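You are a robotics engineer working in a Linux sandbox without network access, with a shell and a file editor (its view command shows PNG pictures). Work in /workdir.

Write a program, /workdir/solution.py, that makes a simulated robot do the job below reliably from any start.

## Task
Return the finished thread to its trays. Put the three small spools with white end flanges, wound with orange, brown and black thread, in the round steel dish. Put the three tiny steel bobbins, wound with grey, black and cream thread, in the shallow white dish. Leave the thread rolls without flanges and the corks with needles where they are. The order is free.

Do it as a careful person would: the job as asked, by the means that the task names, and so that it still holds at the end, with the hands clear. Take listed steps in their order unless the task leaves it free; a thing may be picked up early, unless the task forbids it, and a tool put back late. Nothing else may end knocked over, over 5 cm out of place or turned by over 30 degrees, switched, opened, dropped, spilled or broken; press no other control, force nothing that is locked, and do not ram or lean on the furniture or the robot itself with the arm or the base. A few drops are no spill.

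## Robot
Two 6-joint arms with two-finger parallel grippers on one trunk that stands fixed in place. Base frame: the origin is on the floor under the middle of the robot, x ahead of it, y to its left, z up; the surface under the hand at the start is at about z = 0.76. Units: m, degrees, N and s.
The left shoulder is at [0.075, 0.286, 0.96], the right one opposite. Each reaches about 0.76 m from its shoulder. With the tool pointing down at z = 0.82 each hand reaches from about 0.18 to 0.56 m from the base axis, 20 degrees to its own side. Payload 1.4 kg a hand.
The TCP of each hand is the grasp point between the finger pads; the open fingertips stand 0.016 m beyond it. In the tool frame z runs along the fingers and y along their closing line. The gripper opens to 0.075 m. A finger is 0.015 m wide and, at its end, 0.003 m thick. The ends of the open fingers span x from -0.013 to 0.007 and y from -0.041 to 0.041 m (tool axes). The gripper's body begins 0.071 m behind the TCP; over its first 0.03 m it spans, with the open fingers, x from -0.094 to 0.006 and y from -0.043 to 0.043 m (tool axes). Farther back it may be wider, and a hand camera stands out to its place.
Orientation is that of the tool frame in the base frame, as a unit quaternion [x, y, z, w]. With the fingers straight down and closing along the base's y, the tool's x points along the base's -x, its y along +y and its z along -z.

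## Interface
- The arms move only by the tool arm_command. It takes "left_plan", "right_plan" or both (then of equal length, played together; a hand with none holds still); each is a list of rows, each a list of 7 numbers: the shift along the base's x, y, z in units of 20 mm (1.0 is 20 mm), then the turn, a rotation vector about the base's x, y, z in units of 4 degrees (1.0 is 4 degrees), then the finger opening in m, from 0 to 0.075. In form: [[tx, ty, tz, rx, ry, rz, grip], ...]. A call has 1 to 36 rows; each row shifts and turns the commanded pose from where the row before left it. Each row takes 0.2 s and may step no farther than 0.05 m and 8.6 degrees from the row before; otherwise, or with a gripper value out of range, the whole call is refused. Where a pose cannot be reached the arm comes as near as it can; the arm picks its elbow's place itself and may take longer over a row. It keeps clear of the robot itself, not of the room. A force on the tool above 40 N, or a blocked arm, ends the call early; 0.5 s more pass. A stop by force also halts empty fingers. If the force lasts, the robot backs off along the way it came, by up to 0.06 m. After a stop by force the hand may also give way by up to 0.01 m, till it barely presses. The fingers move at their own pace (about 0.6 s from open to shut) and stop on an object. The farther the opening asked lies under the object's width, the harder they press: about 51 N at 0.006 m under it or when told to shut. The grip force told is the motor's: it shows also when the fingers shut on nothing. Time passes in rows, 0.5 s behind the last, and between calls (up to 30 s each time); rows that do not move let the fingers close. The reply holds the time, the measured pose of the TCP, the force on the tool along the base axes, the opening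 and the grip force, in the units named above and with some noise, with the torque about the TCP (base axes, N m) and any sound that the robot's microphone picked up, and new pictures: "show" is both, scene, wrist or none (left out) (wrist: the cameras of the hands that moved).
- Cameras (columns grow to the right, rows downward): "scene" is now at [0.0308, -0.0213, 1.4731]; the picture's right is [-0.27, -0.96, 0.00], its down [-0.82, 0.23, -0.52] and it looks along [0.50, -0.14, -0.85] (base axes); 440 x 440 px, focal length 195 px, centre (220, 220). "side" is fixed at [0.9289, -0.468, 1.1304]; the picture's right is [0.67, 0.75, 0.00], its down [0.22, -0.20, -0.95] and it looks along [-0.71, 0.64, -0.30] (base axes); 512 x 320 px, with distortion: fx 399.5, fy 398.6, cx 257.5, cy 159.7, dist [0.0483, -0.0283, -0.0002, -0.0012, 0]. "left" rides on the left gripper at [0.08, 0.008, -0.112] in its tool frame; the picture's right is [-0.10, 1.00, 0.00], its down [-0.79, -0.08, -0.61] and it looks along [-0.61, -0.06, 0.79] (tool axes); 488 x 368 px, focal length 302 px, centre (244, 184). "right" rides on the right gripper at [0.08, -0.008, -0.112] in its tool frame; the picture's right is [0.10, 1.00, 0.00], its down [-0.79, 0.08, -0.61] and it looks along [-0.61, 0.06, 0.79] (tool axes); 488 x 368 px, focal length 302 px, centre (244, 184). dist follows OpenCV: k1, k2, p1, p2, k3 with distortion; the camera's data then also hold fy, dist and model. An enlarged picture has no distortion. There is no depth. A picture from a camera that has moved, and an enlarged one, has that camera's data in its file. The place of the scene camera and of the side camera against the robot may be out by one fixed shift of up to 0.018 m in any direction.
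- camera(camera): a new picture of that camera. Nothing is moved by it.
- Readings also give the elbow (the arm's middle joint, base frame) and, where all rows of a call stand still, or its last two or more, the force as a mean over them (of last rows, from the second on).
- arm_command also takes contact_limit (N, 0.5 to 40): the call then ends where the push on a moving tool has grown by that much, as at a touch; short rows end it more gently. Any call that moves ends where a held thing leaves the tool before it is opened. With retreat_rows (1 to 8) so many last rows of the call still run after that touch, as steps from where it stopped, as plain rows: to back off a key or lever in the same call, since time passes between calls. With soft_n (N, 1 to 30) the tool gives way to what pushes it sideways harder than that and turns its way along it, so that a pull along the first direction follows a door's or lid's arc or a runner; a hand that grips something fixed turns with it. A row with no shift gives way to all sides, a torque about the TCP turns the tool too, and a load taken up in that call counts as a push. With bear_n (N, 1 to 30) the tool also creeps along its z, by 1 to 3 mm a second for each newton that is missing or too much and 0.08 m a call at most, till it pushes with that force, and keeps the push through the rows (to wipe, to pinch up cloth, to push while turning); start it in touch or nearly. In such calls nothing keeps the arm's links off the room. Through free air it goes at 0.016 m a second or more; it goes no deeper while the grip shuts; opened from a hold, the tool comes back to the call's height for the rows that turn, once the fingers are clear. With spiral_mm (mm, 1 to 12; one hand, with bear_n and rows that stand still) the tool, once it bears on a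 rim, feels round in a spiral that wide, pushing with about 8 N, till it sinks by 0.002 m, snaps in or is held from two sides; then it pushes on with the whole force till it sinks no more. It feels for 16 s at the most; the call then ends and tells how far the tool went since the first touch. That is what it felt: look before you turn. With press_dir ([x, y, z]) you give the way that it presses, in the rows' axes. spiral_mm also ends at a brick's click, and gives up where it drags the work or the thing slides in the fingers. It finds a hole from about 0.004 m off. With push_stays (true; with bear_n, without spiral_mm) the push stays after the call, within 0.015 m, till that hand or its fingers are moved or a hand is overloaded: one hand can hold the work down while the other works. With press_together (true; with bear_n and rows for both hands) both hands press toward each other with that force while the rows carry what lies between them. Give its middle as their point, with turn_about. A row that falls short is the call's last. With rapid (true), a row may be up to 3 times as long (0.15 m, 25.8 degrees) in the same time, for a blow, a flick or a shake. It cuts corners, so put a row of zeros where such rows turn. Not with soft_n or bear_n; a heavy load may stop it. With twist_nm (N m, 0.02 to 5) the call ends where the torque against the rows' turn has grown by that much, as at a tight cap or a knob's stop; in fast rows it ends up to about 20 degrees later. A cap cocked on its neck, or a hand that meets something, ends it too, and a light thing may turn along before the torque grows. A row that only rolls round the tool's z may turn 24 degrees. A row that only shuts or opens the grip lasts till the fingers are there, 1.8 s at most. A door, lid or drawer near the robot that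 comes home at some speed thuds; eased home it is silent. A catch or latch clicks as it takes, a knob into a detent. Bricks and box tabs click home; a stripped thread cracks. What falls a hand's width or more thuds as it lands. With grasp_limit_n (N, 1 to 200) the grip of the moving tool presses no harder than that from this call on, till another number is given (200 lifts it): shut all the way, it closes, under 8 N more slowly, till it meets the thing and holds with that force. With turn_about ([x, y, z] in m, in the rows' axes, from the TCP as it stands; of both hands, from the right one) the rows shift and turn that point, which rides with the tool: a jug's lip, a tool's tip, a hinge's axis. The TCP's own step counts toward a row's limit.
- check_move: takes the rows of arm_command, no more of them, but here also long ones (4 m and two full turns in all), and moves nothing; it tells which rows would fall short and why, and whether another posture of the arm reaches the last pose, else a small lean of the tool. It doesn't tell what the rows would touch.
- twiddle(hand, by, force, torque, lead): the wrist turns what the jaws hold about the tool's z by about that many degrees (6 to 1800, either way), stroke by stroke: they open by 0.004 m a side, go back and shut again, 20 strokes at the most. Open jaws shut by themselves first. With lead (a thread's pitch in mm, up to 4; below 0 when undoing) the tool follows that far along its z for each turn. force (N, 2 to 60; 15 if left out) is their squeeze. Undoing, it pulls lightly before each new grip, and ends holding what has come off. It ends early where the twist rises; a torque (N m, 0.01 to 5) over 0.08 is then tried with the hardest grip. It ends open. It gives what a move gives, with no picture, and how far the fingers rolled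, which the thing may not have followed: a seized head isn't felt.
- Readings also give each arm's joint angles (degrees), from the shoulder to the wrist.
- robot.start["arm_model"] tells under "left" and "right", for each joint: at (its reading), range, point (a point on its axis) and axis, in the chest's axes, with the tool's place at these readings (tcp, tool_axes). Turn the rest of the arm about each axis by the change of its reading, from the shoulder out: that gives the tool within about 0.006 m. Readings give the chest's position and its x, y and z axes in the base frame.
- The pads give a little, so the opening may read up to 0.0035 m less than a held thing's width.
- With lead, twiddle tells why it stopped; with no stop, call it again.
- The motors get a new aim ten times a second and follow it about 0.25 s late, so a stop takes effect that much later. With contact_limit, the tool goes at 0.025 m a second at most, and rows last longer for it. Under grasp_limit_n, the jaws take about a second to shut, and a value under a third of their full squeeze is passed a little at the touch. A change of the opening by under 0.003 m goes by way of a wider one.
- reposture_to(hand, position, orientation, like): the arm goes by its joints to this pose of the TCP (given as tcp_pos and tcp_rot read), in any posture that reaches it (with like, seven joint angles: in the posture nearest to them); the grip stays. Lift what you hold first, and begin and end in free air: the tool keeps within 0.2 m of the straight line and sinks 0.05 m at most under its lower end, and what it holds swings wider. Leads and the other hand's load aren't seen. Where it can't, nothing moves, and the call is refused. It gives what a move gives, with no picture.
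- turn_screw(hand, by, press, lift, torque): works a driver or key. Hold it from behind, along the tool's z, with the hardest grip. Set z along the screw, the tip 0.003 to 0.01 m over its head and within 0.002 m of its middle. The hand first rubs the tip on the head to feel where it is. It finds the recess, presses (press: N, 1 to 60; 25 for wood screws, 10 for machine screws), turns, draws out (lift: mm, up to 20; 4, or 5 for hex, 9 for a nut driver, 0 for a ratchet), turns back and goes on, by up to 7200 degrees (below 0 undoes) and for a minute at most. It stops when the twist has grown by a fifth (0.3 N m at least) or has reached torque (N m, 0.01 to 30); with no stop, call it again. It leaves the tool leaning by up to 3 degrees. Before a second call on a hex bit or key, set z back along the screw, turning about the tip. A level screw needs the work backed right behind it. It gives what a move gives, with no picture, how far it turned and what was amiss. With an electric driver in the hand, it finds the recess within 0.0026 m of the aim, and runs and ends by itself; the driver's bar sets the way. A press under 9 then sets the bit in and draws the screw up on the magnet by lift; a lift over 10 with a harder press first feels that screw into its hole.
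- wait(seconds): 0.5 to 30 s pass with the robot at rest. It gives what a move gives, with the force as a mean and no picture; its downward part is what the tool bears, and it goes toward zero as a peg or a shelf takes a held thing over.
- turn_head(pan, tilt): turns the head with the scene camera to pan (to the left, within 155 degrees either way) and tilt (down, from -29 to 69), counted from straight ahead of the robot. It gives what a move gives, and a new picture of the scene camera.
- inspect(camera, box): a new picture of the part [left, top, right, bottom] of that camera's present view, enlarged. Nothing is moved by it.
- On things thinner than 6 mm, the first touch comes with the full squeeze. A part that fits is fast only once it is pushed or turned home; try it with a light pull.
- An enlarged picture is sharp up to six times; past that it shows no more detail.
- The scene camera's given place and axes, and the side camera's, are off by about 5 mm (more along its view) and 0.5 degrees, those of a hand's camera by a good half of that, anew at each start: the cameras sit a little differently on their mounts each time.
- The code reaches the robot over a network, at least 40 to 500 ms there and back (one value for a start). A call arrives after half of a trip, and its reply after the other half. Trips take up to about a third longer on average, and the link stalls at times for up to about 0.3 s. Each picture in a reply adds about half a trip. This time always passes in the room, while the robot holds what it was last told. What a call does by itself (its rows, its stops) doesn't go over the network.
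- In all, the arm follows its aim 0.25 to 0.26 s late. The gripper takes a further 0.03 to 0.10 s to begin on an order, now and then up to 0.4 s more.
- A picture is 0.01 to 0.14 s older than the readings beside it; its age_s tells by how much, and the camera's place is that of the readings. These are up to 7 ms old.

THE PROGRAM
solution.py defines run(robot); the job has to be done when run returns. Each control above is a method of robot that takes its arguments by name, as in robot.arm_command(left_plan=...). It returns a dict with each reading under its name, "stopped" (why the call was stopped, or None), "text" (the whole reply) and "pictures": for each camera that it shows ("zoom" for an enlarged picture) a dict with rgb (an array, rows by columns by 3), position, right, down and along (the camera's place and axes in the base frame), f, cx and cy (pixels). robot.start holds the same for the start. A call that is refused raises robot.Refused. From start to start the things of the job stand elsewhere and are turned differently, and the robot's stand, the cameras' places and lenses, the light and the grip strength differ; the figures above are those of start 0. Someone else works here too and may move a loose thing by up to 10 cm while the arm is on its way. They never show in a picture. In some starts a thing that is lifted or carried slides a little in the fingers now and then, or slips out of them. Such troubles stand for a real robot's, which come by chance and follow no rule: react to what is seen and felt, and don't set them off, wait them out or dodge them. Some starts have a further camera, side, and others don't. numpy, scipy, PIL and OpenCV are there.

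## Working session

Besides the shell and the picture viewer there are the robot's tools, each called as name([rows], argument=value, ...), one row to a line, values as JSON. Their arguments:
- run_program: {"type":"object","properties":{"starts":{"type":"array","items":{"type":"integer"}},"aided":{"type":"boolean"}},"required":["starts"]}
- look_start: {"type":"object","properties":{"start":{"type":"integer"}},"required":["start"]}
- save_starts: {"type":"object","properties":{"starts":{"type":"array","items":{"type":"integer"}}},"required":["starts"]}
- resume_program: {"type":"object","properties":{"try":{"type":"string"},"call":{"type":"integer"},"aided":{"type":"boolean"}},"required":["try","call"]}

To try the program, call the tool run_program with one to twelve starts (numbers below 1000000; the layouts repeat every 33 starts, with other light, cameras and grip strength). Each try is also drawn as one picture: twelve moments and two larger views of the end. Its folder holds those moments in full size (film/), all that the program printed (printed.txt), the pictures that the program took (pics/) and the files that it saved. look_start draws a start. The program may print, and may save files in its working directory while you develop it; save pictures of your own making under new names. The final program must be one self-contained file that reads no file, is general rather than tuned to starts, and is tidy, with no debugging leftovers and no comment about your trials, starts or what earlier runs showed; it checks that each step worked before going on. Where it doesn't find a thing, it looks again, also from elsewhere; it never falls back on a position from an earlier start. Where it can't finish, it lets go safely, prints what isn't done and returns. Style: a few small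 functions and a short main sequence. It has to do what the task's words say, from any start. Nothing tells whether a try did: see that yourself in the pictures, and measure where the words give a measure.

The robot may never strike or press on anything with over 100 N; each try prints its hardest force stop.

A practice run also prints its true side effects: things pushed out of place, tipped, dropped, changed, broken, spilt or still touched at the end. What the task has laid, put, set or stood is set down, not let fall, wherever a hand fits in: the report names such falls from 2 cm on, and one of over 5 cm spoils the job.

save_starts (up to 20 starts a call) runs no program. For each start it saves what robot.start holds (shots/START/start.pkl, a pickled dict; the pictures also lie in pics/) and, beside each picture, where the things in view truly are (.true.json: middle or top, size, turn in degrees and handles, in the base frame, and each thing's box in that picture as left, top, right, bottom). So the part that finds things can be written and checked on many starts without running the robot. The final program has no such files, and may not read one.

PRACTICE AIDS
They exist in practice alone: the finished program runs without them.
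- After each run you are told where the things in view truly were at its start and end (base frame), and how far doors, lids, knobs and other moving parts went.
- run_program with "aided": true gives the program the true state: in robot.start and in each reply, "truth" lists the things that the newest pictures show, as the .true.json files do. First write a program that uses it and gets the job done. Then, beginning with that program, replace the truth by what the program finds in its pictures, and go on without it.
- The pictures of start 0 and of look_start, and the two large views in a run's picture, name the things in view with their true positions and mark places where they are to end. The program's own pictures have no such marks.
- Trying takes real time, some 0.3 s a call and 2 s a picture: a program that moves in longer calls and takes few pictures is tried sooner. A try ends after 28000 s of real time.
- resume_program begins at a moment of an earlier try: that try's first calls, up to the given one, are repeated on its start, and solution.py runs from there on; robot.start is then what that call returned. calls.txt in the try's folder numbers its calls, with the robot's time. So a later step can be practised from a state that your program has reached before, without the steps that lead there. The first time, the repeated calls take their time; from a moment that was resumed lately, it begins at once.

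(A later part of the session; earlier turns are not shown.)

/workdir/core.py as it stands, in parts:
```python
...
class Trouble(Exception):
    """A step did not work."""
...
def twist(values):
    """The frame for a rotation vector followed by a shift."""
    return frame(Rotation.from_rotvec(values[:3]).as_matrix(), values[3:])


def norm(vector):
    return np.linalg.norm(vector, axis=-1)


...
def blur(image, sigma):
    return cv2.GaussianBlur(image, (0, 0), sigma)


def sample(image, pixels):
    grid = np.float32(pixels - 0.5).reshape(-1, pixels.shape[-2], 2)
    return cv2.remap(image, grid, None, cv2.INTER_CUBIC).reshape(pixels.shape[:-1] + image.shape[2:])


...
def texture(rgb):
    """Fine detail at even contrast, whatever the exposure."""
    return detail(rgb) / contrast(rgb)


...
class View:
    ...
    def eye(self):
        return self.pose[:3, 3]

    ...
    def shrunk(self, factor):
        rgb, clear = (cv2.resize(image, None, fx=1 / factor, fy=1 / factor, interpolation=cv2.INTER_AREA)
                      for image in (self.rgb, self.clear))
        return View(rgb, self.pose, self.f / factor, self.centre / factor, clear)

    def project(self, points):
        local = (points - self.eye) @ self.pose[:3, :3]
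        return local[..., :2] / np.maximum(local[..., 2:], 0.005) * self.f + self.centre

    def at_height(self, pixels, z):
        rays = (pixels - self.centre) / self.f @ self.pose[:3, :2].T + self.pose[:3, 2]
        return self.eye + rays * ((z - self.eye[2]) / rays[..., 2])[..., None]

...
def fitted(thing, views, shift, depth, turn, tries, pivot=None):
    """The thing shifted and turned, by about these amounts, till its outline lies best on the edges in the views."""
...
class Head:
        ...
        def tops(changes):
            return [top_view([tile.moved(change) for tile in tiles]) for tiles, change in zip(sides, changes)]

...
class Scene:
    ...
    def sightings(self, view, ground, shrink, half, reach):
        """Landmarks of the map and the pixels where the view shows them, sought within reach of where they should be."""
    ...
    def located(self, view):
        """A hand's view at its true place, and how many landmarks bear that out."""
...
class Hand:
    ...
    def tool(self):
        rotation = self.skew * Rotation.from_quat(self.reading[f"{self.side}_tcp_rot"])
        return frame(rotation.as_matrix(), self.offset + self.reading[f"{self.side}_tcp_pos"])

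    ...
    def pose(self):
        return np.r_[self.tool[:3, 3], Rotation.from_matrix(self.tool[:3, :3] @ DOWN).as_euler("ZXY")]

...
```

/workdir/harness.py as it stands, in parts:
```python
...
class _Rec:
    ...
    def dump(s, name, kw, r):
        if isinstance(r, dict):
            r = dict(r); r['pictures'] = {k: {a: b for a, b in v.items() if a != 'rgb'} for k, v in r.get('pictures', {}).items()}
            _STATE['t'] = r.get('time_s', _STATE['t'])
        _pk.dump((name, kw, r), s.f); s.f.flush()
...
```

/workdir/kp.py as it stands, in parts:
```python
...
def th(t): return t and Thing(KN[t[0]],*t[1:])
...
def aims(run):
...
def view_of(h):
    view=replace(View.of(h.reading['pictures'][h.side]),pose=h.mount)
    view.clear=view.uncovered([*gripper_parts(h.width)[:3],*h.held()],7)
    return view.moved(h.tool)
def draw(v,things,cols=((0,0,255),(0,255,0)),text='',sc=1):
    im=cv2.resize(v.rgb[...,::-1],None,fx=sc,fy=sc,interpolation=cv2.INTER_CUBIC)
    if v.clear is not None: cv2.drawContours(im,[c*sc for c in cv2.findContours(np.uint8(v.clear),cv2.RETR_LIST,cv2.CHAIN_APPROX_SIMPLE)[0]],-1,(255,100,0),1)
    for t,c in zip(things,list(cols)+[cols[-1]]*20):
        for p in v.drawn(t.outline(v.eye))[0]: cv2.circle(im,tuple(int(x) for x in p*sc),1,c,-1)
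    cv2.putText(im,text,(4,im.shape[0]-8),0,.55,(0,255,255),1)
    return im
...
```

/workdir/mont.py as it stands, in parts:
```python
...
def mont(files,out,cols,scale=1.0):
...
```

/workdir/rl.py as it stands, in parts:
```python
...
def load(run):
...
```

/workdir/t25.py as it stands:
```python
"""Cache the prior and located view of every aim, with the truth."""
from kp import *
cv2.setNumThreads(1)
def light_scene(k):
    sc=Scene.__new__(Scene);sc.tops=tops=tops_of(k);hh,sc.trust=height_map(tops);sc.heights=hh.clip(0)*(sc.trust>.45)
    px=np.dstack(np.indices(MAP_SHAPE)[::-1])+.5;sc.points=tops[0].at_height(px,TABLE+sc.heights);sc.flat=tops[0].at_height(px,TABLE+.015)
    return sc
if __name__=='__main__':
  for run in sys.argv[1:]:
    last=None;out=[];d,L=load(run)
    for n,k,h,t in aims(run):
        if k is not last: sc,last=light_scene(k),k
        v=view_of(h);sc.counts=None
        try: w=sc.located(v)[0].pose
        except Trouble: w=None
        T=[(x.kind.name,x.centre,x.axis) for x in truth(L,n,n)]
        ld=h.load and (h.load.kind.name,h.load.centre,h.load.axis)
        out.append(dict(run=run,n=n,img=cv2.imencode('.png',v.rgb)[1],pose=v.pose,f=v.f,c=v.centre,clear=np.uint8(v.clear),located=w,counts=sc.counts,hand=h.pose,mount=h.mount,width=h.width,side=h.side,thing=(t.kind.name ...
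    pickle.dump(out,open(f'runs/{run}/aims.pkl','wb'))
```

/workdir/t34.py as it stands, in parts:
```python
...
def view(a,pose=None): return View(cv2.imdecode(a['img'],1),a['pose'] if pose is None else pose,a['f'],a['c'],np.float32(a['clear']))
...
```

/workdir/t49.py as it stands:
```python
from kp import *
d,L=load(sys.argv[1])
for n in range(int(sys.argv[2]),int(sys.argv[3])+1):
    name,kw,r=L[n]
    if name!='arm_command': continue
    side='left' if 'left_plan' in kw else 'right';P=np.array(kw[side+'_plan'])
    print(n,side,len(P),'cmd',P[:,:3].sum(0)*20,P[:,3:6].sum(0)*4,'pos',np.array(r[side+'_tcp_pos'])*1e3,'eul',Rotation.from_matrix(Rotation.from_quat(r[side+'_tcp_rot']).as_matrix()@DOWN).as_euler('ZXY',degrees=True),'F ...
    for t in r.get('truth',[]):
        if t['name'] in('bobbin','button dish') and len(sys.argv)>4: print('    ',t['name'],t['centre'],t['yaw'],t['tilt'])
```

View /workdir/v/a.png

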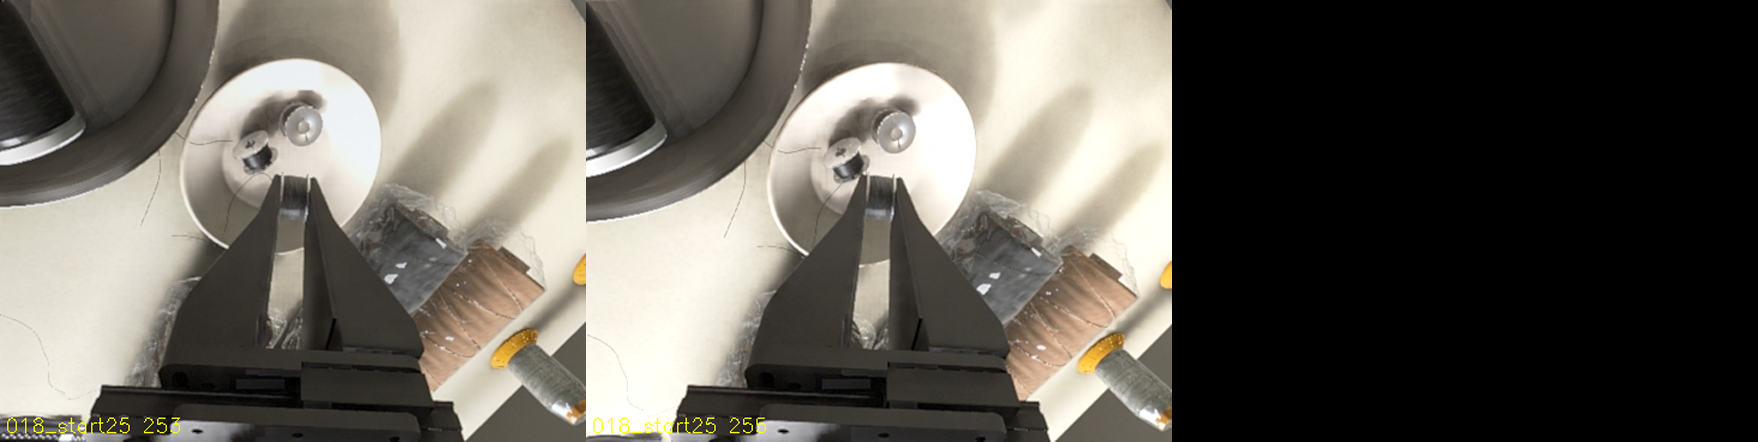

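```bash
cd /workdir && grep "look\|fit\|GRASP\|grip 0.0 -> [1-9]\|TROUBLE" runs/019_start3115/dev.txt | cut -c1-100 | sed 's/ at .*//' | awk '{printf "%s%s", $0, (/look/ ? " " : "\n")}' | sed 's/\] *\[[0-9]* [0-9]*s\] *fit/] fit/' ; cat > t54.py <<'EOF'
"""run:n,n  wrist pictures with the map warped into them at the pose used."""
from t25 import *
ims=[]
for a in sys.argv[1:]:
    run,ns=a.split(':');ns=list(map(int,ns.split(',')))
    for n,k,h,t in aims(run):
        if n in ns:
            sc=light_scene(k);v=view_of(h)
            try: w,c=sc.located(v)
            except Trouble: w,c=v,0
            im=draw(w,[th(x) for x in k[3]],((0,255,0),),f'{run} {n} {c}')
            try:
                P,Q=sc.sightings(w,sc.points,1,11,12)
                for p,q,z in zip(w.project(P),Q,P[:,2]):
                    cv2.line(im,tuple(map(int,p)),tuple(map(int,q)),(0,0,255) if norm(p-q)>3 else (255,255,0),1);cv2.circle(im,tuple(map(int,q)),2,(0,0,255) if norm(p-q)>3 else (255,255,0),-1)
            except Trouble: pass
            ims.append(im)
mont(ims,'v/a.png',3)
EOF
python t54.py 019_start3115:23,25,254,276 019_start5340:147,149
```

```text
[20 14s] GRASP left [338.6  -5.8  26.6  -5.5 -15.3  -0.6] open 46 cost 2.8
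[23 40s]   look [53, 43, 81] off [-4.1 -3.7 14.1] skew [ 3.1 -4.2  0.3] fit spool [-5.3  2.2  0. ] 0.35 0.26
[25 45s]   look [46, 44, 59] off [-7.2  1.7  8.4] skew [ 3.2 -6.3 -0.8] fit spool [-6.7  4.4  0.1] 0.21 0.13
[25 45s] TROUBLE the spool is not where it was
[45 60s] GRASP right [416.7  -6.2  21.8  -6.4   1.3  -5.9] open 50 cost 0.4
[48 84s]   look [186, 186, 177] off [ 10.7 -12.6  -3.4] skew [-1.6  2.2 -0. ] fit spool [ 0.  -0.7 -0.2] 0.70 0.68
[50 88s]   look [115, 86, 92] off [ 11.3 -12.9  -5.7] skew [-2.2  2.5 -0.1] fit spool [-0.3 -0.2 -0.2] 0.73 0.70
[52 93s]   look [125, 102, 106] off [ 11.3 -13.1  -5.4] skew [-2.2  2.3 -0.1] fit spool [-0.3 -0.3 -0.3] 0.77 0.74
[55 102s]   grip 0.0 -> 33.4 [416.6  -6.1  22.6  -6.4   0.5  -5.6]
[59 114s]   fit steel dish [-0.3  0.7  1.6] 0.66 0.76
[61 118s]   fit steel dish [ 0.1 -0.2 -0.4] 0.66 0.66
[85 144s] GRASP right [481.5  -1.1  22.3  -3.5   2.2 -15.9] open 51 cost 0.6
[88 167s]   look [168, 170, 175] off [ 10.9 -13.   -6.3] skew [-1.8  2.3 -0.1] fit spool [-0.  -0.5 -0.1] 0.78 0.68
[90 172s]   look [96, 86, 96] off [ 10.2 -13.1  -6. ] skew [-1.5  2.1  0.1] fit spool [-0.2 -0.5 -0.2] 0.83 0.79
[93 178s]   look [92, 70, 69] off [  7.7 -13.4  -4. ] skew [-0.6  0.7  0.4] fit spool [-0.4 -0.1  0.1] 0.81 0.71
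[97 190s]   grip 0.0 -> 33.4 [482.6  -0.3  24.   -2.9   3.6 -17.5]
[101 202s]   fit steel dish [-3.1  2.8  6.1] 0.59 0.96
[103 206s]   fit steel dish [-0.4  0.2  0.2] 0.61 0.95
[127 232s] GRASP right [ 400.5 -102.    18.5  -73.1    0.    -0.6] open 38 cost 3.0
[130 255s]   look [195, 208, 192] off [  9.4 -10.   -2.8] skew [-0.7  2.2 -0.2] fit bobbin [0.6 0.4 0. ] 0.42 0.28
[132 259s]   look [126, 102, 97] off [ 8.7 -9.3 -2.4] skew [-0.6  2.1 -0.1] fit bobbin [-0.3  0.4  0.1] 0.43 0.25
[135 265s]   look [56, 49, 61] off [ 6.7 -8.   0.9] skew [-0.2  1.6  0.3] fit bobbin [-1.3  0.6  0.2] 0.49 0.37
[138 274s]   grip 0.0 -> 20.4 [ 400.  -102.2   19.1  -72.4    0.7   -0.1]
[142 285s]   fit white dish [-3.1  5.2 12.7] 0.72 0.79
[144 290s]   fit white dish [-0.   0.3  0.3] 0.77 0.76
[168 315s] GRASP right [ 446.6 -107.4   23.5   17.1   -7.    -1.5] open 48 cost 3.6
[171 337s]   look [223, 226, 225] off [  9.3 -10.5  -1.8] skew [-1.2  2.3 -0.3] fit bobbin [-0.1  0.4 -0. ] 0.72 0.43
[173 341s]   look [134, 149, 149] off [  9.1 -11.6  -1.1] skew [-0.9  2.1 -0.1] fit bobbin [-0.1 -0.1  0. ] 0.79 0.61
[176 348s]   look [123, 140, 131] off [  9.  -11.2  -1.3] skew [-1.1  2.2 -0.2] fit bobbin [-0.1  0.4  0. ] 0.80 0.64
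[178 354s]   grip 0.0 -> 19.7 [ 446.2 -106.9   25.1   17.1   -6.8   -1.8]
[182 368s]   fit white dish [1.1 0.7 6.3] 0.83 0.89
[184 372s]   fit white dish [-0.4  0.5  0.2] 0.85 0.83
[208 397s] GRASP right [ 484.9 -109.    22.1  -86.2   -0.     4.3] open 27 cost 0.4
[211 420s]   look [215, 202, 219] off [ 8.6 -8.5 -2.9] skew [-0.4  2.2 -0.1] fit bobbin [0.6 0.  0. ] 0.65 0.50
[213 424s]   look [128, 144, 140] off [ 8.9 -9.3 -2.7] skew [-0.3  2.3 -0.1] fit bobbin [-0.1  0.3  0.1] 0.75 0.59
[216 431s]   look [91, 77, 76] off [ 8.7 -9.1 -2.5] skew [-0.4  2.1  0. ] fit bobbin [0.6 0.2 0.1] 0.81 0.75
[219 439s]   grip 0.0 -> 11.2 [ 484.  -109.4   20.7  -86.     0.2    4.4]
[223 452s]   fit white dish [-1.6  5.7  6.4] 0.68 0.61
[225 456s]   fit white dish [-1.7 -0.6  3.3] 0.69 0.50
[251 486s] GRASP left [341.1  -3.3  21.5 -98.5  -0.5 -25.3] open 56 cost 4.1
[254 511s]   look [67, 81, 101] off [ 6.7 -1.   4.1] skew [ 1.5 -4.8 -2.7] fit spool [-10.1   5.5   0. ] 0.21 0.18
[254 511s] TROUBLE the spool is not where it was
[273 525s] GRASP right [340.5  -8.5  22.2  82.7   1.9   6.9] open 57 cost 3.6
[276 547s]   look [30, 26, 25] off [ 12.5 -11.9 -12.1] skew [-3.1  2.8 -0.1] fit spool [-1.8 -1.9 -2.2] 0.77 0.49
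[278 552s]   look [23, 17, 22] off [14.3 -9.9 -9.9] skew [-3.1  2.8 -0.1] fit spool [ 0.6  0.3 -1. ] 0.72 0.47
[280 556s]   look [16, 13, 13] off [ 13.7 -10.2  -8.9] skew [-3.1  2.8 -0.1] fit spool [ 1.  -0.  -0.8] 0.67 0.42
[284 568s] TROUBLE the fingers do not get down to the spool
[304 583s] GRASP left [332.9  -9.8  29.2  -7.5 -21.    1.9] open 49 cost 5.9
[307 606s]   look [120, 130, 165] off [ 6.5 -7.9 -5.5] skew [ 1.4 -5.6 -6.2] fit spool [0.3 0.9 0.1] 0.53 0.43
[309 611s]   look [106, 113, 139] off [ 5.9 -7.7 -6.1] skew [ 1.2 -5.6 -6.3] fit spool [0.1 1.4 0.1] 0.58 0.46
[311 616s]   look [122, 94, 119] off [ 4.9 -8.  -5.6] skew [ 1.5 -5.6 -6.2] fit spool [-0.4  1.1  0.1] 0.57 0.50
[315 628s]   grip 0.0 -> 33.5 [334.4  -9.9  29.2  -7.4 -21.5   2.1]
[319 641s]   fit steel dish [ 2.6 -3.4 -3.9] 0.70 0.74
[321 645s]   fit steel dish [ 0.3 -1.3 -0.1] 0.76 0.99
```

View /workdir/v/a.png

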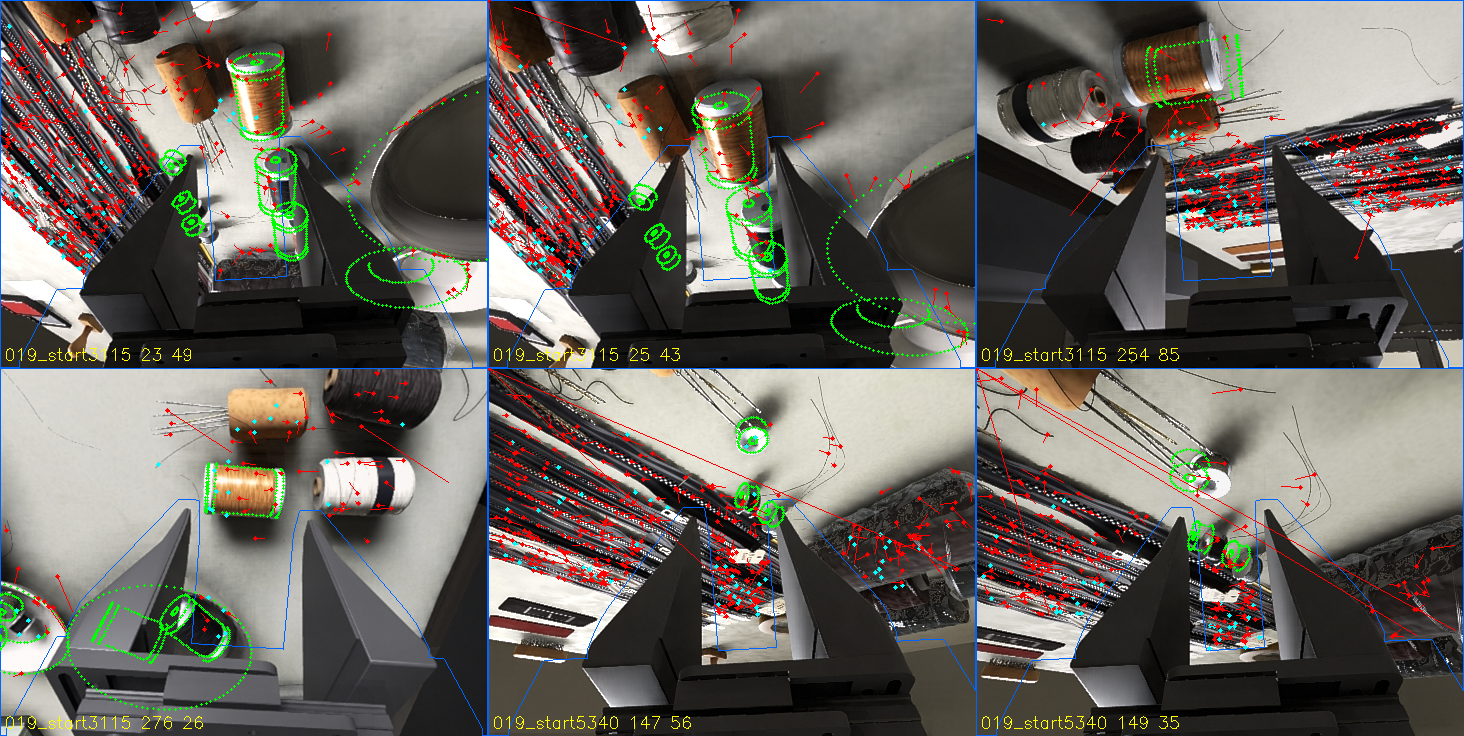

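```bash
cd /workdir && python t49.py 019_start3115 279 286; cat > t55.py <<'EOF'
"""Variants of the landmark search, each from zero offset and skew."""
from t25 import *
from multiprocessing import Pool
import os
def resect(view, points, pixels, tolerance,k,warm=False):
    local = (points - view.eye) @ view.pose[:3, :3]
    ok, turn, shift, kept = cv2.solvePnPRansac(local, (pixels - view.centre) / view.f, np.eye(3), None, iterationsCount=3000, reprojectionError=tolerance / view.f, confidence=0.9999, flags=cv2.SOLVEPNP_AP3P)
    if not ok or len(kept) < 10: raise Trouble("x")
    placed=lambda x: replace(view, pose=view.pose @ twist(x))
    misses=lambda x,kept: np.r_[(placed(x).project(points[kept]) - pixels[kept]).ravel(), np.tile(np.r_[x[:3] / 0.1, x[3:] / 0.02],k)]
    x = least_squares(misses, np.zeros(6), args=(kept.ravel(),), x_scale=0.01).x
    x = least_squares(misses, x, args=(slice(None),), loss="cauchy", f_scale=tolerance / 3, x_scale=0.01).x
    return placed(x), (np.sum(norm(placed(x).project(points) - pixels) < tolerance),len(points))
def near(v,s,r):
    m=norm(s[0]-v.eye)<r
    if m.sum()<12: raise Trouble('x')
    return s[0][m],s[1][m]
def job(run):
    f=f'v/r55_{run}.pkl'
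    if os.path.exists(f): return pickle.load(open(f,'rb'))
    last=None;o=[]
    for n,k,h,t in aims(run):
        if h.load: continue
        if k is not last: sc,last=light_scene(k),k;o.append([])
        h.offset,h.skew=np.zeros(3),Rotation.identity();v=view_of(h);r={}
        def rest(w):
            w,c2=resect(v,*sc.sightings(w,sc.points,1,11,12),3,4)
            w,c3=resect(v,*sc.sightings(w,sc.points,1,9,4),2,4)
            return w,c2,c3
        def rec(name,w,*c):
            T=w.pose@np.linalg.inv(h.mount);r[name]=(T-h.tool)[:3,3]*1e3,Rotation.from_matrix(T[:3,:3]@h.tool[:3,:3].T).as_rotvec(degrees=True),c
        with suppress(Trouble):
            s1=sc.sightings(v,sc.flat,2,10,35)
            with suppress(Trouble): rec('cur',*rest(resect(v,*s1,8,34)[0]))
            with suppress(Trouble):
                w=resect(v,*near(v,s1,.3),8,10)[0]
                w=resect(v,*sc.sightings(w,sc.points,2,10,20),6,10)[0]
                rec('near2',*rest(w))
            with suppress(Trouble):
                w=resect(v,*s1,8,10)[0]
                w=resect(v,*sc.sightings(w,sc.points,2,10,20),6,10)[0]
                rec('all2',*rest(w))
        o[-1].append((run,n,t.kind.name,r))
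    pickle.dump(o,open(f,'wb'));return o
if __name__=='__main__':
    with Pool(2) as p: R=sum(p.map(job,sys.argv[1:],1),[])
    if len(sys.argv)<5:
      for ap in R:
        for l in ap: print(l[0][4:],l[1],l[2][0],' | '.join('%s %s %s %d/%d'%(m,r[0].round().astype(int).tolist(),r[1].round().astype(int).tolist(),*r[2][0]) for m,r in l[3].items()))
EOF
time python t55.py 019_start3115 019_start5340
```

```text
279 right 10 cmd [-0.3 -2.2 -8.2] [-0.  0.  0.] pos [327.2   0.5 826.7] eul [82.8 -0.8  3.1] F [-3.9, -4.2, 0.2] J [52.5, 45.8, 0.0, 76.5, 60.0, 92.3, -30.3]
280 right 1 cmd [0. 0. 0.] [0. 0. 0.] pos [327.    0.9 826.9] eul [83.  -0.9  3.1] F [0.4, -0.8, -0.9] J [52.5, 45.7, 0.0, 76.5, 60.0, 92.3, -30.3]
281 right 9 cmd [ 1.8  0.6 -2.6] [-0.  0.  0.] pos [328.7   2.8 826.6] eul [83.  -1.1  2.8] F [2.9, 3.6, -1.1] J [52.5, 46.0, 0.0, 76.0, 59.8, 92.3, -30.4]
282 right 9 cmd [ 0.1 -1.3 -2.3] [-0.  0.  0.] pos [328.5   0.1 822.7] eul [83.  -0.9  3.1] F [2.5, 1.7, -0.8] J [52.3, 46.2, 0.0, 76.7, 59.4, 92.3, -30.6]
283 right 13 cmd [ -0.8   1.5 -32.4] [-0.  0.  0.] pos [330.    3.9 811.5] eul [82.8 -1.6  2.2] F [2.0, 2.6, 8.8] J [52.5, 46.9, 0.0, 78.0, 56.3, 92.5, -30.3]
284 right 11 cmd [ -2.3  -2.3 -21.2] [-0.  0.  0.] pos [317.7   2.6 805.8] eul [83.1  0.2  2.4] F [1.6, 3.8, 14.0] J [53.2, 46.5, 0.0, 80.0, 55.7, 91.0, -29.9]
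285 right 12 cmd [ 1.3 -0.2 30. ] [-0.  0.  0.] pos [318.4  -2.3 807.9] eul [83.1  0.5  3.2] F [-3.7, -3.4, 2.7] J [52.7, 46.4, 0.0, 79.8, 56.8, 91.2, -30.3]
286 right 31 cmd [  -1.2 -357.5   90.2] [  2.   -6.3 -83.1] pos [ 325.1 -357.2  889.8] eul [-0.1 -4.  -3.4] F [3.3, -0.3, 0.1] J [-8.7, 9.0, 0.0, 115.4, 51.6, 93.5, -8.7]
start3115 23 s cur [-9, -2, 17] [4, -5, 0] 43/365 | near2 [8, -8, -3] [2, -5, -6] 127/374 | all2 [7, -8, -3] [2, -5, -6] 149/379
start3115 25 s cur [3, -1, 2] [2, -1, -3] 26/227 | near2 [7, -7, -6] [1, -4, -7] 72/302 | all2 [6, -4, -2] [1, -1, -5] 35/231
start3115 48 s cur [11, -13, -3] [-2, 2, 0] 186/307 | near2 [11, -13, -4] [-2, 2, 0] 182/304 | all2 [11, -13, -3] [-2, 2, 0] 182/304
start3115 50 s cur [11, -13, -5] [-2, 2, 0] 90/181 | near2 [10, -13, -5] [-2, 2, 0] 80/178 | all2 [11, -13, -6] [-2, 2, 0] 79/178
start3115 52 s cur [11, -13, -5] [-2, 2, 0] 103/191 | near2 [11, -13, -5] [-2, 2, 0] 96/189 | all2 [11, -13, -5] [-2, 2, 0] 95/189
start3115 88 s cur [11, -13, -6] [-2, 2, 0] 174/286 | near2 [11, -13, -6] [-2, 2, 0] 174/279 | all2 [11, -13, -6] [-2, 2, 0] 174/280
start3115 90 s cur [6, -14, -3] [0, -1, 0] 61/209 | near2 [8, -14, -5] [-1, 0, 0] 68/203 | all2 [9, -13, -7] [-1, 1, 0] 68/207
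start3115 93 s cur [6, -14, -3] [0, 0, 0] 68/206 | near2 [7, -13, -4] [-1, 0, 0] 58/199 | all2 [10, -13, -6] [-2, 2, 0] 94/206
start3115 130 b cur [9, -10, -3] [-1, 2, 0] 208/393 | near2 [9, -10, -3] [-1, 2, 0] 205/386 | all2 [10, -10, -3] [-1, 2, 0] 209/388
start3115 132 b cur [9, -9, -2] [0, 2, 0] 96/259 | near2 [9, -9, -2] [-1, 2, 0] 102/253 | all2 [9, -9, -2] [-1, 2, 0] 104/258
start3115 135 b cur [9, -10, -2] [0, 2, 0] 42/177 | near2 [8, -10, -2] [0, 2, 0] 47/175 | all2 [8, -9, 0] [0, 2, 0] 62/174
start3115 171 b cur [9, -11, -2] [-1, 2, 0] 225/317 | near2 [9, -11, -2] [-1, 2, 0] 216/315 | all2 [9, -11, -2] [-1, 2, 0] 220/317
start3115 173 b cur [9, -11, -1] [-1, 2, 0] 158/228 | near2 [9, -11, -1] [-1, 2, 0] 155/225 | all2 [9, -11, -1] [-1, 2, 0] 165/223
start3115 176 b cur [9, -11, -1] [-1, 2, 0] 128/185 | near2 [9, -11, -1] [-1, 2, 0] 130/184 | all2 [9, -11, -1] [-1, 2, 0] 137/185
start3115 211 b cur [9, -9, -3] [0, 2, 0] 203/382 | near2 [9, -9, -3] [0, 2, 0] 208/382 | all2 [9, -9, -3] [0, 2, 0] 210/383
start3115 213 b cur [9, -9, -3] [0, 2, 0] 143/287 | near2 [9, -9, -3] [0, 2, 0] 137/290 | all2 [9, -9, -2] [0, 2, 0] 141/287
start3115 216 b cur [8, -9, -2] [0, 2, 0] 81/230 | near2 [8, -9, -2] [0, 2, 0] 79/232 | all2 [8, -9, -2] [0, 2, 0] 83/230
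start3115 254 s cur [31, 8, 14] [2, -1, -5] 54/295 | near2 [26, -13, -2] [5, 3, -6] 29/146 | all2 [43, 19, 29] [4, -1, -6] 63/319
start3115 276 s cur [11, -12, 3] [-4, 1, -1] 15/86 | near2 [14, -14, -5] [-2, 1, 0] 34/88 | all2 [14, -14, -4] [-2, 1, 0] 33/93
start3115 278 s cur [14, -14, -2] [-2, 2, 0] 22/78 | near2 [14, -15, -4] [0, 2, 0] 21/80 | all2 [14, -14, -4] [-1, 1, 0] 23/79
start3115 280 s cur [14, -13, -3] [-2, 2, 0] 22/73 | near2 [13, -14, -4] [-1, 1, 0] 18/75 | all2 [15, -14, 2] [-3, 3, 0] 14/71
start3115 307 s cur [4, -6, 2] [3, -4, -5] 60/347 | near2 [7, -8, -6] [1, -6, -6] 139/409 | all2 [7, -8, -6] [1, -5, -6] 120/400
start3115 309 s cur [-5, 10, 16] [2, -1, -1] 51/358 | near2 [6, -8, -5] [1, -5, -6] 95/367 | all2 [0, 3, 5] [0, -3, -1] 53/363
start3115 311 s cur [-7, 0, 13] [4, -5, -1] 48/363 | near2 [6, -8, -6] [1, -5, -6] 104/375 | all2 [4, -5, -3] [1, -4, -6] 61/395
start5340 23 s cur [-6, 2, 3] [1, 2, 4] 148/412 | near2 [-6, 2, 2] [0, 2, 4] 135/408 | all2 [-6, 2, 3] [0, 2, 4] 140/409
start5340 25 s cur [-6, 3, 2] [-1, 3, 4] 74/341 | near2 [-6, 4, 3] [-1, 4, 3] 63/334 | all2 [-7, 4, 3] [-1, 3, 4] 68/340
start5340 27 s cur [-7, 4, 3] [-1, 3, 3] 55/321 | near2 [-8, 1, 3] [0, 3, 4] 83/335 | all2 [-8, 1, 3] [0, 2, 4] 87/338
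start5340 62 s cur [-9, -2, 1] [-1, 0, 4] 209/399 | near2 [-9, -2, 1] [-1, 0, 4] 209/400 | all2 [-9, -2, 1] [-1, 0, 4] 210/403
start5340 64 s cur [-16, -5, 4] [3, -7, 4] 67/286 | near2 [-15, -2, 2] [0, -8, 3] 42/272 | all2 [-21, -3, 9] [4, -6, 5] 55/293
start5340 67 s cur [-15, -2, 4] [1, -4, 5] 75/288 | near2 [-14, -2, 3] [0, -6, 4] 48/287 | all2 [-15, -4, 5] [3, -5, 5] 71/292
start5340 104 s cur [-9, -3, 1] [-2, 0, 4] 139/314 | near2 [-10, -3, 1] [-2, 0, 4] 146/313 | all2 [-9, -3, 1] [-2, 0, 4] 139/315
start5340 106 s cur [-9, -3, 2] [-2, 0, 4] 104/247 | near2 [-9, -3, 1] [-2, -1, 4] 103/239 | all2 [-10, -4, 2] [-1, -2, 4] 94/242
start5340 109 s cur [-8, -2, 2] [-2, 0, 4] 85/228 | near2 [-10, -3, 3] [-1, -2, 4] 77/216 | all2 [-9, -2, 2] [-2, -1, 4] 89/220
start5340 147 b cur [-11, -1, 0] [-1, 1, 4] 146/417 | near2 [-14, 3, -5] [-3, -2, 4] 99/373 | all2 [-11, 0, 1] [-1, 1, 4] 157/424
start5340 149 b cur [-11, 0, -1] [0, 0, 4] 69/270 | near2 [-14, 0, 1] [1, -1, 5] 62/264 | all2 [-11, -1, -1] [-1, 0, 4] 76/273
start5340 152 b cur [-13, 6, 5] [1, 1, 4] 36/190 | near2 [-20, 9, 7] [1, 1, 5] 35/209 | all2 [-17, 9, 5] [0, 1, 4] 37/203
start5340 175 b cur [-9, -5, 3] [2, 1, -2] 104/450 | near2 [-3, -6, 1] [1, 2, -4] 109/479 | all2 [-3, -7, 1] [2, 2, -4] 145/497
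start5340 177 b cur [0, 18, 24] [5, 1, 0] 48/358 | near2 [-16, 20, 20] [0, -1, -1] 46/347 | all2 [4, 34, 43] [7, 3, -1] 46/366
start5340 180 b cur [-8, 13, 14] [2, -1, 2] 49/318 | near2 [23, 27, 39] [6, 2, -8] 26/324 | all2 [-11, 15, 17] [3, -1, 2] 47/301
start5340 219 b cur [-2, -7, 4] [2, 3, -3] 221/444 | near2 [-2, -7, 4] [2, 3, -3] 228/443 | all2 [-2, -7, 4] [2, 3, -3] 226/443
start5340 221 b cur [-2, -7, 4] [2, 3, -3] 124/268 | near2 [-2, -7, 4] [2, 3, -3] 112/264 | all2 [-2, -7, 4] [2, 3, -3] 114/269
start5340 224 b cur [-3, -6, 4] [2, 3, -3] 68/202 | near2 [-2, -6, 4] [2, 3, -3] 78/201 | all2 [-2, -6, 4] [2, 3, -3] 77/202
start5340 260 b cur [-6, -12, 0] [0, 3, -3] 54/164 | near2 [-4, -12, -1] [0, 3, -3] 58/180 | all2 [-7, -13, 1] [1, 3, -3] 46/165
start5340 262 b cur [-6, -13, 1] [1, 3, -3] 38/118 | near2 [-3, -14, -1] [1, 4, -4] 47/134 | all2 [0, -15, 4] [2, 4, -3] 44/135
start5340 265 b cur [-5, -12, -1] [-1, 3, -3] 26/93 | near2 [-1, -14, 12] [4, 2, -3] 21/103 | all2 [-5, -12, 0] [0, 3, -3] 30/98
real	0m49.739s
user	1m37.125s
sys	0m0.577s
```

```bash
cd /workdir && cat > t56.py <<'EOF'
"""Several hypotheses per look, with candidate scores."""
from t55 import *
def dense(sc,w,shrink,r):
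    g=sc.points[::shrink,::shrink];px=np.float32(w.project(g));us=(sample(w.clear,px)>.9)
    seen=texture(sample(blur(w.rgb,.4*shrink),px));known=texture(blur(sc.tops[0].rgb,.4*shrink)[::shrink,::shrink])
    wt=us*(sc.trust[::shrink,::shrink]>.45)/np.maximum(norm(g-w.eye),.12)**r
    return (wt*seen*known).sum()/np.sqrt((wt*seen**2).sum()*(wt*known**2).sum()+1e-9)
def job(run):
    f=f'v/r56_{run}.pkl'
    if os.path.exists(f): return pickle.load(open(f,'rb'))
    last=None;o=[]
    for n,k,h,t in aims(run):
        if h.load: continue
        if k is not last: sc,last=light_scene(k),k;o.append([])
        used=view_of(h);h.offset,h.skew=np.zeros(3),Rotation.identity();zero=view_of(h);r={}
        for pn,v in(('zero',zero),('used',used)):
            if pn=='zero' and o[-1]: continue
            with suppress(Trouble):
                s1=sc.sightings(v,sc.flat,2,10,35)
                for rad in(.22,.3,9,0):
                    with suppress(Trouble):
                        w=resect(v,*near(v,s1,rad),8,10)[0] if rad else v
                        w=resect(v,*sc.sightings(w,sc.points,2,10,20 if rad else 8),6,10)[0]
                        w,c2=resect(v,*sc.sightings(w,sc.points,1,11,12),3,4)
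                        w,c3=resect(v,*sc.sightings(w,sc.points,1,9,4),2,4)
                        P,Q=sc.sightings(w,sc.points,1,11,12);e=norm(w.at_height(Q,P[:,2])-P)
                        T=w.pose@np.linalg.inv(h.mount);s=fitted(t,[w.shrunk(x) for x in t.kind.scales],.003,.0005,0,400)
                        r[pn,rad]=dict(off=(T-h.tool)[:3,3]*1e3,skew=Rotation.from_matrix(T[:3,:3]@h.tool[:3,:3].T).as_rotvec(degrees=True),c=c2[0],tot=c2[1],b=(e<.0016).sum(),bt=len(e),d1=dense(sc,w,1,3),d2=dense(sc,w,2,3),d0=dense(sc,w,2,0),fit=s.score,dev=(s.centre-t.centre)*1e3)
        o[-1].append((run,n,h.side,t.kind.name,r))
    pickle.dump(o,open(f,'wb'));return o
if __name__=='__main__':
    with Pool(2) as p: R=sum(p.map(job,sys.argv[1:],1),[])
    if len(sys.argv)<4:
      for ap in R:
        for l in ap:
          if np.ptp([r['off'] for r in l[4].values()],axis=0).max()>8:
            print(l[0][4:],l[1:4])
            for m,r in sorted(l[4].items(),key=lambda a:-a[1]['d2']): print('   ',m,r['off'].round().astype(int),r['skew'].round().astype(int),'%(c)d/%(tot)d b%(b)d d1 %(d1).2f d2 %(d2).2f fit %(fit).2f'%r,'%.0f'%norm(r['dev']))
EOF
time python t56.py 019_start3115 019_start5340 | head -90
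```

```text
start3115 (23, 'left', 'spool')
    ('zero', 9) [ 7 -8 -3] [ 2 -5 -6] 149/379 b101 d1 0.50 d2 0.65 fit 0.58 1
    ('used', 9) [ 7 -8 -3] [ 2 -5 -6] 149/379 b101 d1 0.50 d2 0.65 fit 0.58 1
    ('zero', 0.22) [ 7 -8 -4] [ 2 -5 -6] 147/378 b108 d1 0.50 d2 0.65 fit 0.59 1
    ('used', 0.22) [ 7 -8 -4] [ 2 -5 -6] 147/378 b108 d1 0.50 d2 0.65 fit 0.59 1
    ('zero', 0.3) [ 8 -8 -3] [ 2 -5 -6] 127/374 b93 d1 0.49 d2 0.64 fit 0.59 1
    ('used', 0.3) [ 8 -8 -3] [ 2 -5 -6] 127/374 b93 d1 0.49 d2 0.64 fit 0.59 1
    ('zero', 0) [ 1 -8  6] [ 5 -5 -4] 70/354 b19 d1 0.11 d2 0.27 fit 0.46 4
    ('used', 0) [ 1 -8  6] [ 5 -5 -4] 70/354 b19 d1 0.11 d2 0.27 fit 0.46 4
start3115 (25, 'left', 'spool')
    ('used', 0.3) [ 7 -7 -6] [ 1 -4 -7] 75/312 b49 d1 0.38 d2 0.56 fit 0.51 2
    ('used', 0.22) [ 6 -7 -5] [ 1 -4 -7] 68/306 b38 d1 0.32 d2 0.52 fit 0.51 2
    ('used', 9) [ 1 -4 -1] [ 2 -5 -3] 51/307 b12 d1 0.14 d2 0.35 fit 0.37 4
    ('used', 0) [-5  5 20] [ 4 -5 -1] 37/314 b9 d1 0.06 d2 0.14 fit 0.26 1
start3115 (254, 'left', 'spool')
    ('used', 9) [ 14 -14   0] [ 1 -6 -6] 94/397 b27 d1 0.13 d2 0.28 fit 0.46 2
    ('zero', 0.22) [ 14 -13  -2] [ 1 -6 -5] 81/378 b16 d1 0.08 d2 0.22 fit 0.50 3
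    ('used', 0.3) [17 -9  0] [-1 -4 -6] 60/336 b8 d1 0.08 d2 0.18 fit 0.40 4
    ('zero', 0.3) [ 26 -13  -2] [ 5  3 -6] 29/146 b5 d1 0.05 d2 0.11 fit 0.24 0
    ('zero', 9) [43 19 29] [ 4 -1 -6] 63/319 b5 d1 0.07 d2 0.10 fit 0.18 8
    ('used', 0) [-3 -1  7] [ 3 -5 -2] 66/330 b4 d1 0.01 d2 0.09 fit 0.15 3
    ('zero', 0) [10 12 10] [ 1  0 -2] 43/214 b8 d1 0.02 d2 0.07 fit 0.06 8
start3115 (278, 'right', 'spool')
    ('used', 0) [ 14 -14  -3] [-2  1  0] 26/77 b23 d1 0.37 d2 0.50 fit 0.58 2
    ('used', 9) [ 14 -14  -2] [-2  1  0] 17/78 b20 d1 0.33 d2 0.47 fit 0.54 2
    ('used', 0.3) [ 16 -14   3] [-3  2  0] 16/75 b16 d1 0.24 d2 0.41 fit 0.41 3
    ('used', 0.22) [ 16 -14  11] [-5  3  0] 8/75 b9 d1 0.17 d2 0.33 fit 0.55 2
start5340 (106, 'left', 'spool')
    ('used', 0) [-8 -3  1] [-2  0  4] 106/239 b73 d1 0.36 d2 0.44 fit 0.82 0
    ('used', 9) [-10  -4   2] [-1 -2  4] 97/242 b51 d1 0.30 d2 0.42 fit 0.72 1
    ('used', 0.3) [-12  -3   3] [-1 -2  4] 91/237 b43 d1 0.25 d2 0.40 fit 0.67 0
    ('used', 0.22) [-17  -3   3] [-1 -8  4] 39/194 b19 d1 0.11 d2 0.28 fit 0.60 2
start5340 (109, 'left', 'spool')
    ('used', 0) [-9 -2  2] [-2 -1  4] 78/222 b61 d1 0.33 d2 0.43 fit 0.77 1
    ('used', 9) [-11  -3   4] [-1 -2  4] 74/227 b40 d1 0.24 d2 0.39 fit 0.64 1
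    ('used', 0.3) [-13  -3   4] [-1 -5  4] 47/214 b21 d1 0.18 d2 0.33 fit 0.66 1
    ('used', 0.22) [-22  -3   7] [ -1 -14   4] 34/160 b14 d1 0.12 d2 0.25 fit 0.49 2
start5340 (147, 'left', 'bobbin')
    ('zero', 9) [-11   0   1] [-1  1  4] 157/424 b95 d1 0.44 d2 0.54 fit 0.67 1
    ('zero', 0) [-11   0   2] [0 1 4] 117/421 b75 d1 0.39 d2 0.53 fit 0.66 1
    ('used', 0) [-18   0   0] [-1 -3  6] 75/387 b17 d1 0.15 d2 0.31 fit 0.53 2
    ('zero', 0.3) [-14   3  -5] [-3 -2  4] 99/373 b22 d1 0.10 d2 0.19 fit 0.51 2
    ('used', 9) [-17   0   1] [-1 -3  5] 82/381 b12 d1 0.05 d2 0.18 fit 0.54 1
    ('used', 0.22) [-10  11   0] [-4  0  1] 73/402 b12 d1 0.04 d2 0.12 fit 0.54 4
    ('used', 0.3) [-21   1  -3] [-2 -5  5] 77/367 b17 d1 0.04 d2 0.12 fit 0.48 3
start5340 (149, 'left', 'bobbin')
    ('used', 0.22) [-11   0   0] [-1  1  4] 85/263 b49 d1 0.30 d2 0.39 fit 0.73 1
    ('used', 0.3) [-11  -1  -2] [-2 -1  5] 63/255 b21 d1 0.15 d2 0.30 fit 0.68 2
    ('used', 9) [-12   1  -1] [-2 -1  4] 38/238 b10 d1 0.10 d2 0.21 fit 0.58 1
    ('used', 0) [-14  11   8] [-1 -2  2] 44/245 b3 d1 -0.01 d2 0.02 fit 0.36 5
start5340 (152, 'left', 'bobbin')
    ('used', 0.3) [-52  42  29] [-1  5  5] 33/198 b6 d1 0.04 d2 0.11 fit 0.10 7
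    ('used', 9) [-57  55  53] [4 1 1] 40/263 b3 d1 0.01 d2 0.07 fit 0.28 3
    ('used', 0) [-37  24  24] [ 2 -2  5] 30/219 b5 d1 0.01 d2 0.03 fit 0.20 3
    ('used', 0.22) [-30  34  14] [-6 -5  5] 25/182 b2 d1 -0.00 d2 -0.00 fit 0.13 1
start5340 (177, 'right', 'bobbin')
    ('used', 9) [-2 -7  0] [ 2  2 -4] 99/363 b65 d1 0.31 d2 0.43 fit 0.90 4
    ('used', 0) [-2 -7  1] [ 2  2 -4] 97/373 b67 d1 0.32 d2 0.43 fit 0.92 4
    ('used', 0.3) [-3 -7  0] [ 2  2 -4] 86/365 b54 d1 0.28 d2 0.41 fit 0.92 4
    ('used', 0.22) [ 3 26 25] [ 0 -1 -2] 49/363 b6 d1 0.03 d2 0.05 fit 0.16 7
start5340 (180, 'right', 'bobbin')
    ('used', 0) [-3 -6  1] [ 2  2 -4] 70/326 b24 d1 0.22 d2 0.37 fit 0.87 0
    ('used', 9) [-2 10 15] [ 4  2 -3] 48/318 b11 d1 0.10 d2 0.20 fit 0.93 6
    ('used', 0.22) [-1 28 29] [ 3 -1 -1] 48/294 b6 d1 0.01 d2 0.02 fit 0.23 5
    ('used', 0.3) [ 1 27 32] [ 5  0 -3] 32/315 b3 d1 -0.01 d2 0.01 fit 0.34 7
start5340 (265, 'right', 'bobbin')
    ('used', 0.3) [ -5 -12  -2] [-1  4 -3] 24/92 b16 d1 0.41 d2 0.56 fit 0.65 3
    ('used', 0) [ -6 -12   0] [ 0  3 -3] 26/92 b23 d1 0.44 d2 0.56 fit 0.64 5
    ('used', 0.22) [  0 -12   3] [ 0  3 -3] 15/94 b16 d1 0.35 d2 0.51 fit 0.59 4
    ('used', 9) [  7 -18  23] [ 8  4 -4] 12/86 b7 d1 0.20 d2 0.37 fit 0.11 2
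real	2m1.048s
user	3m53.524s
sys	0m0.553s
```

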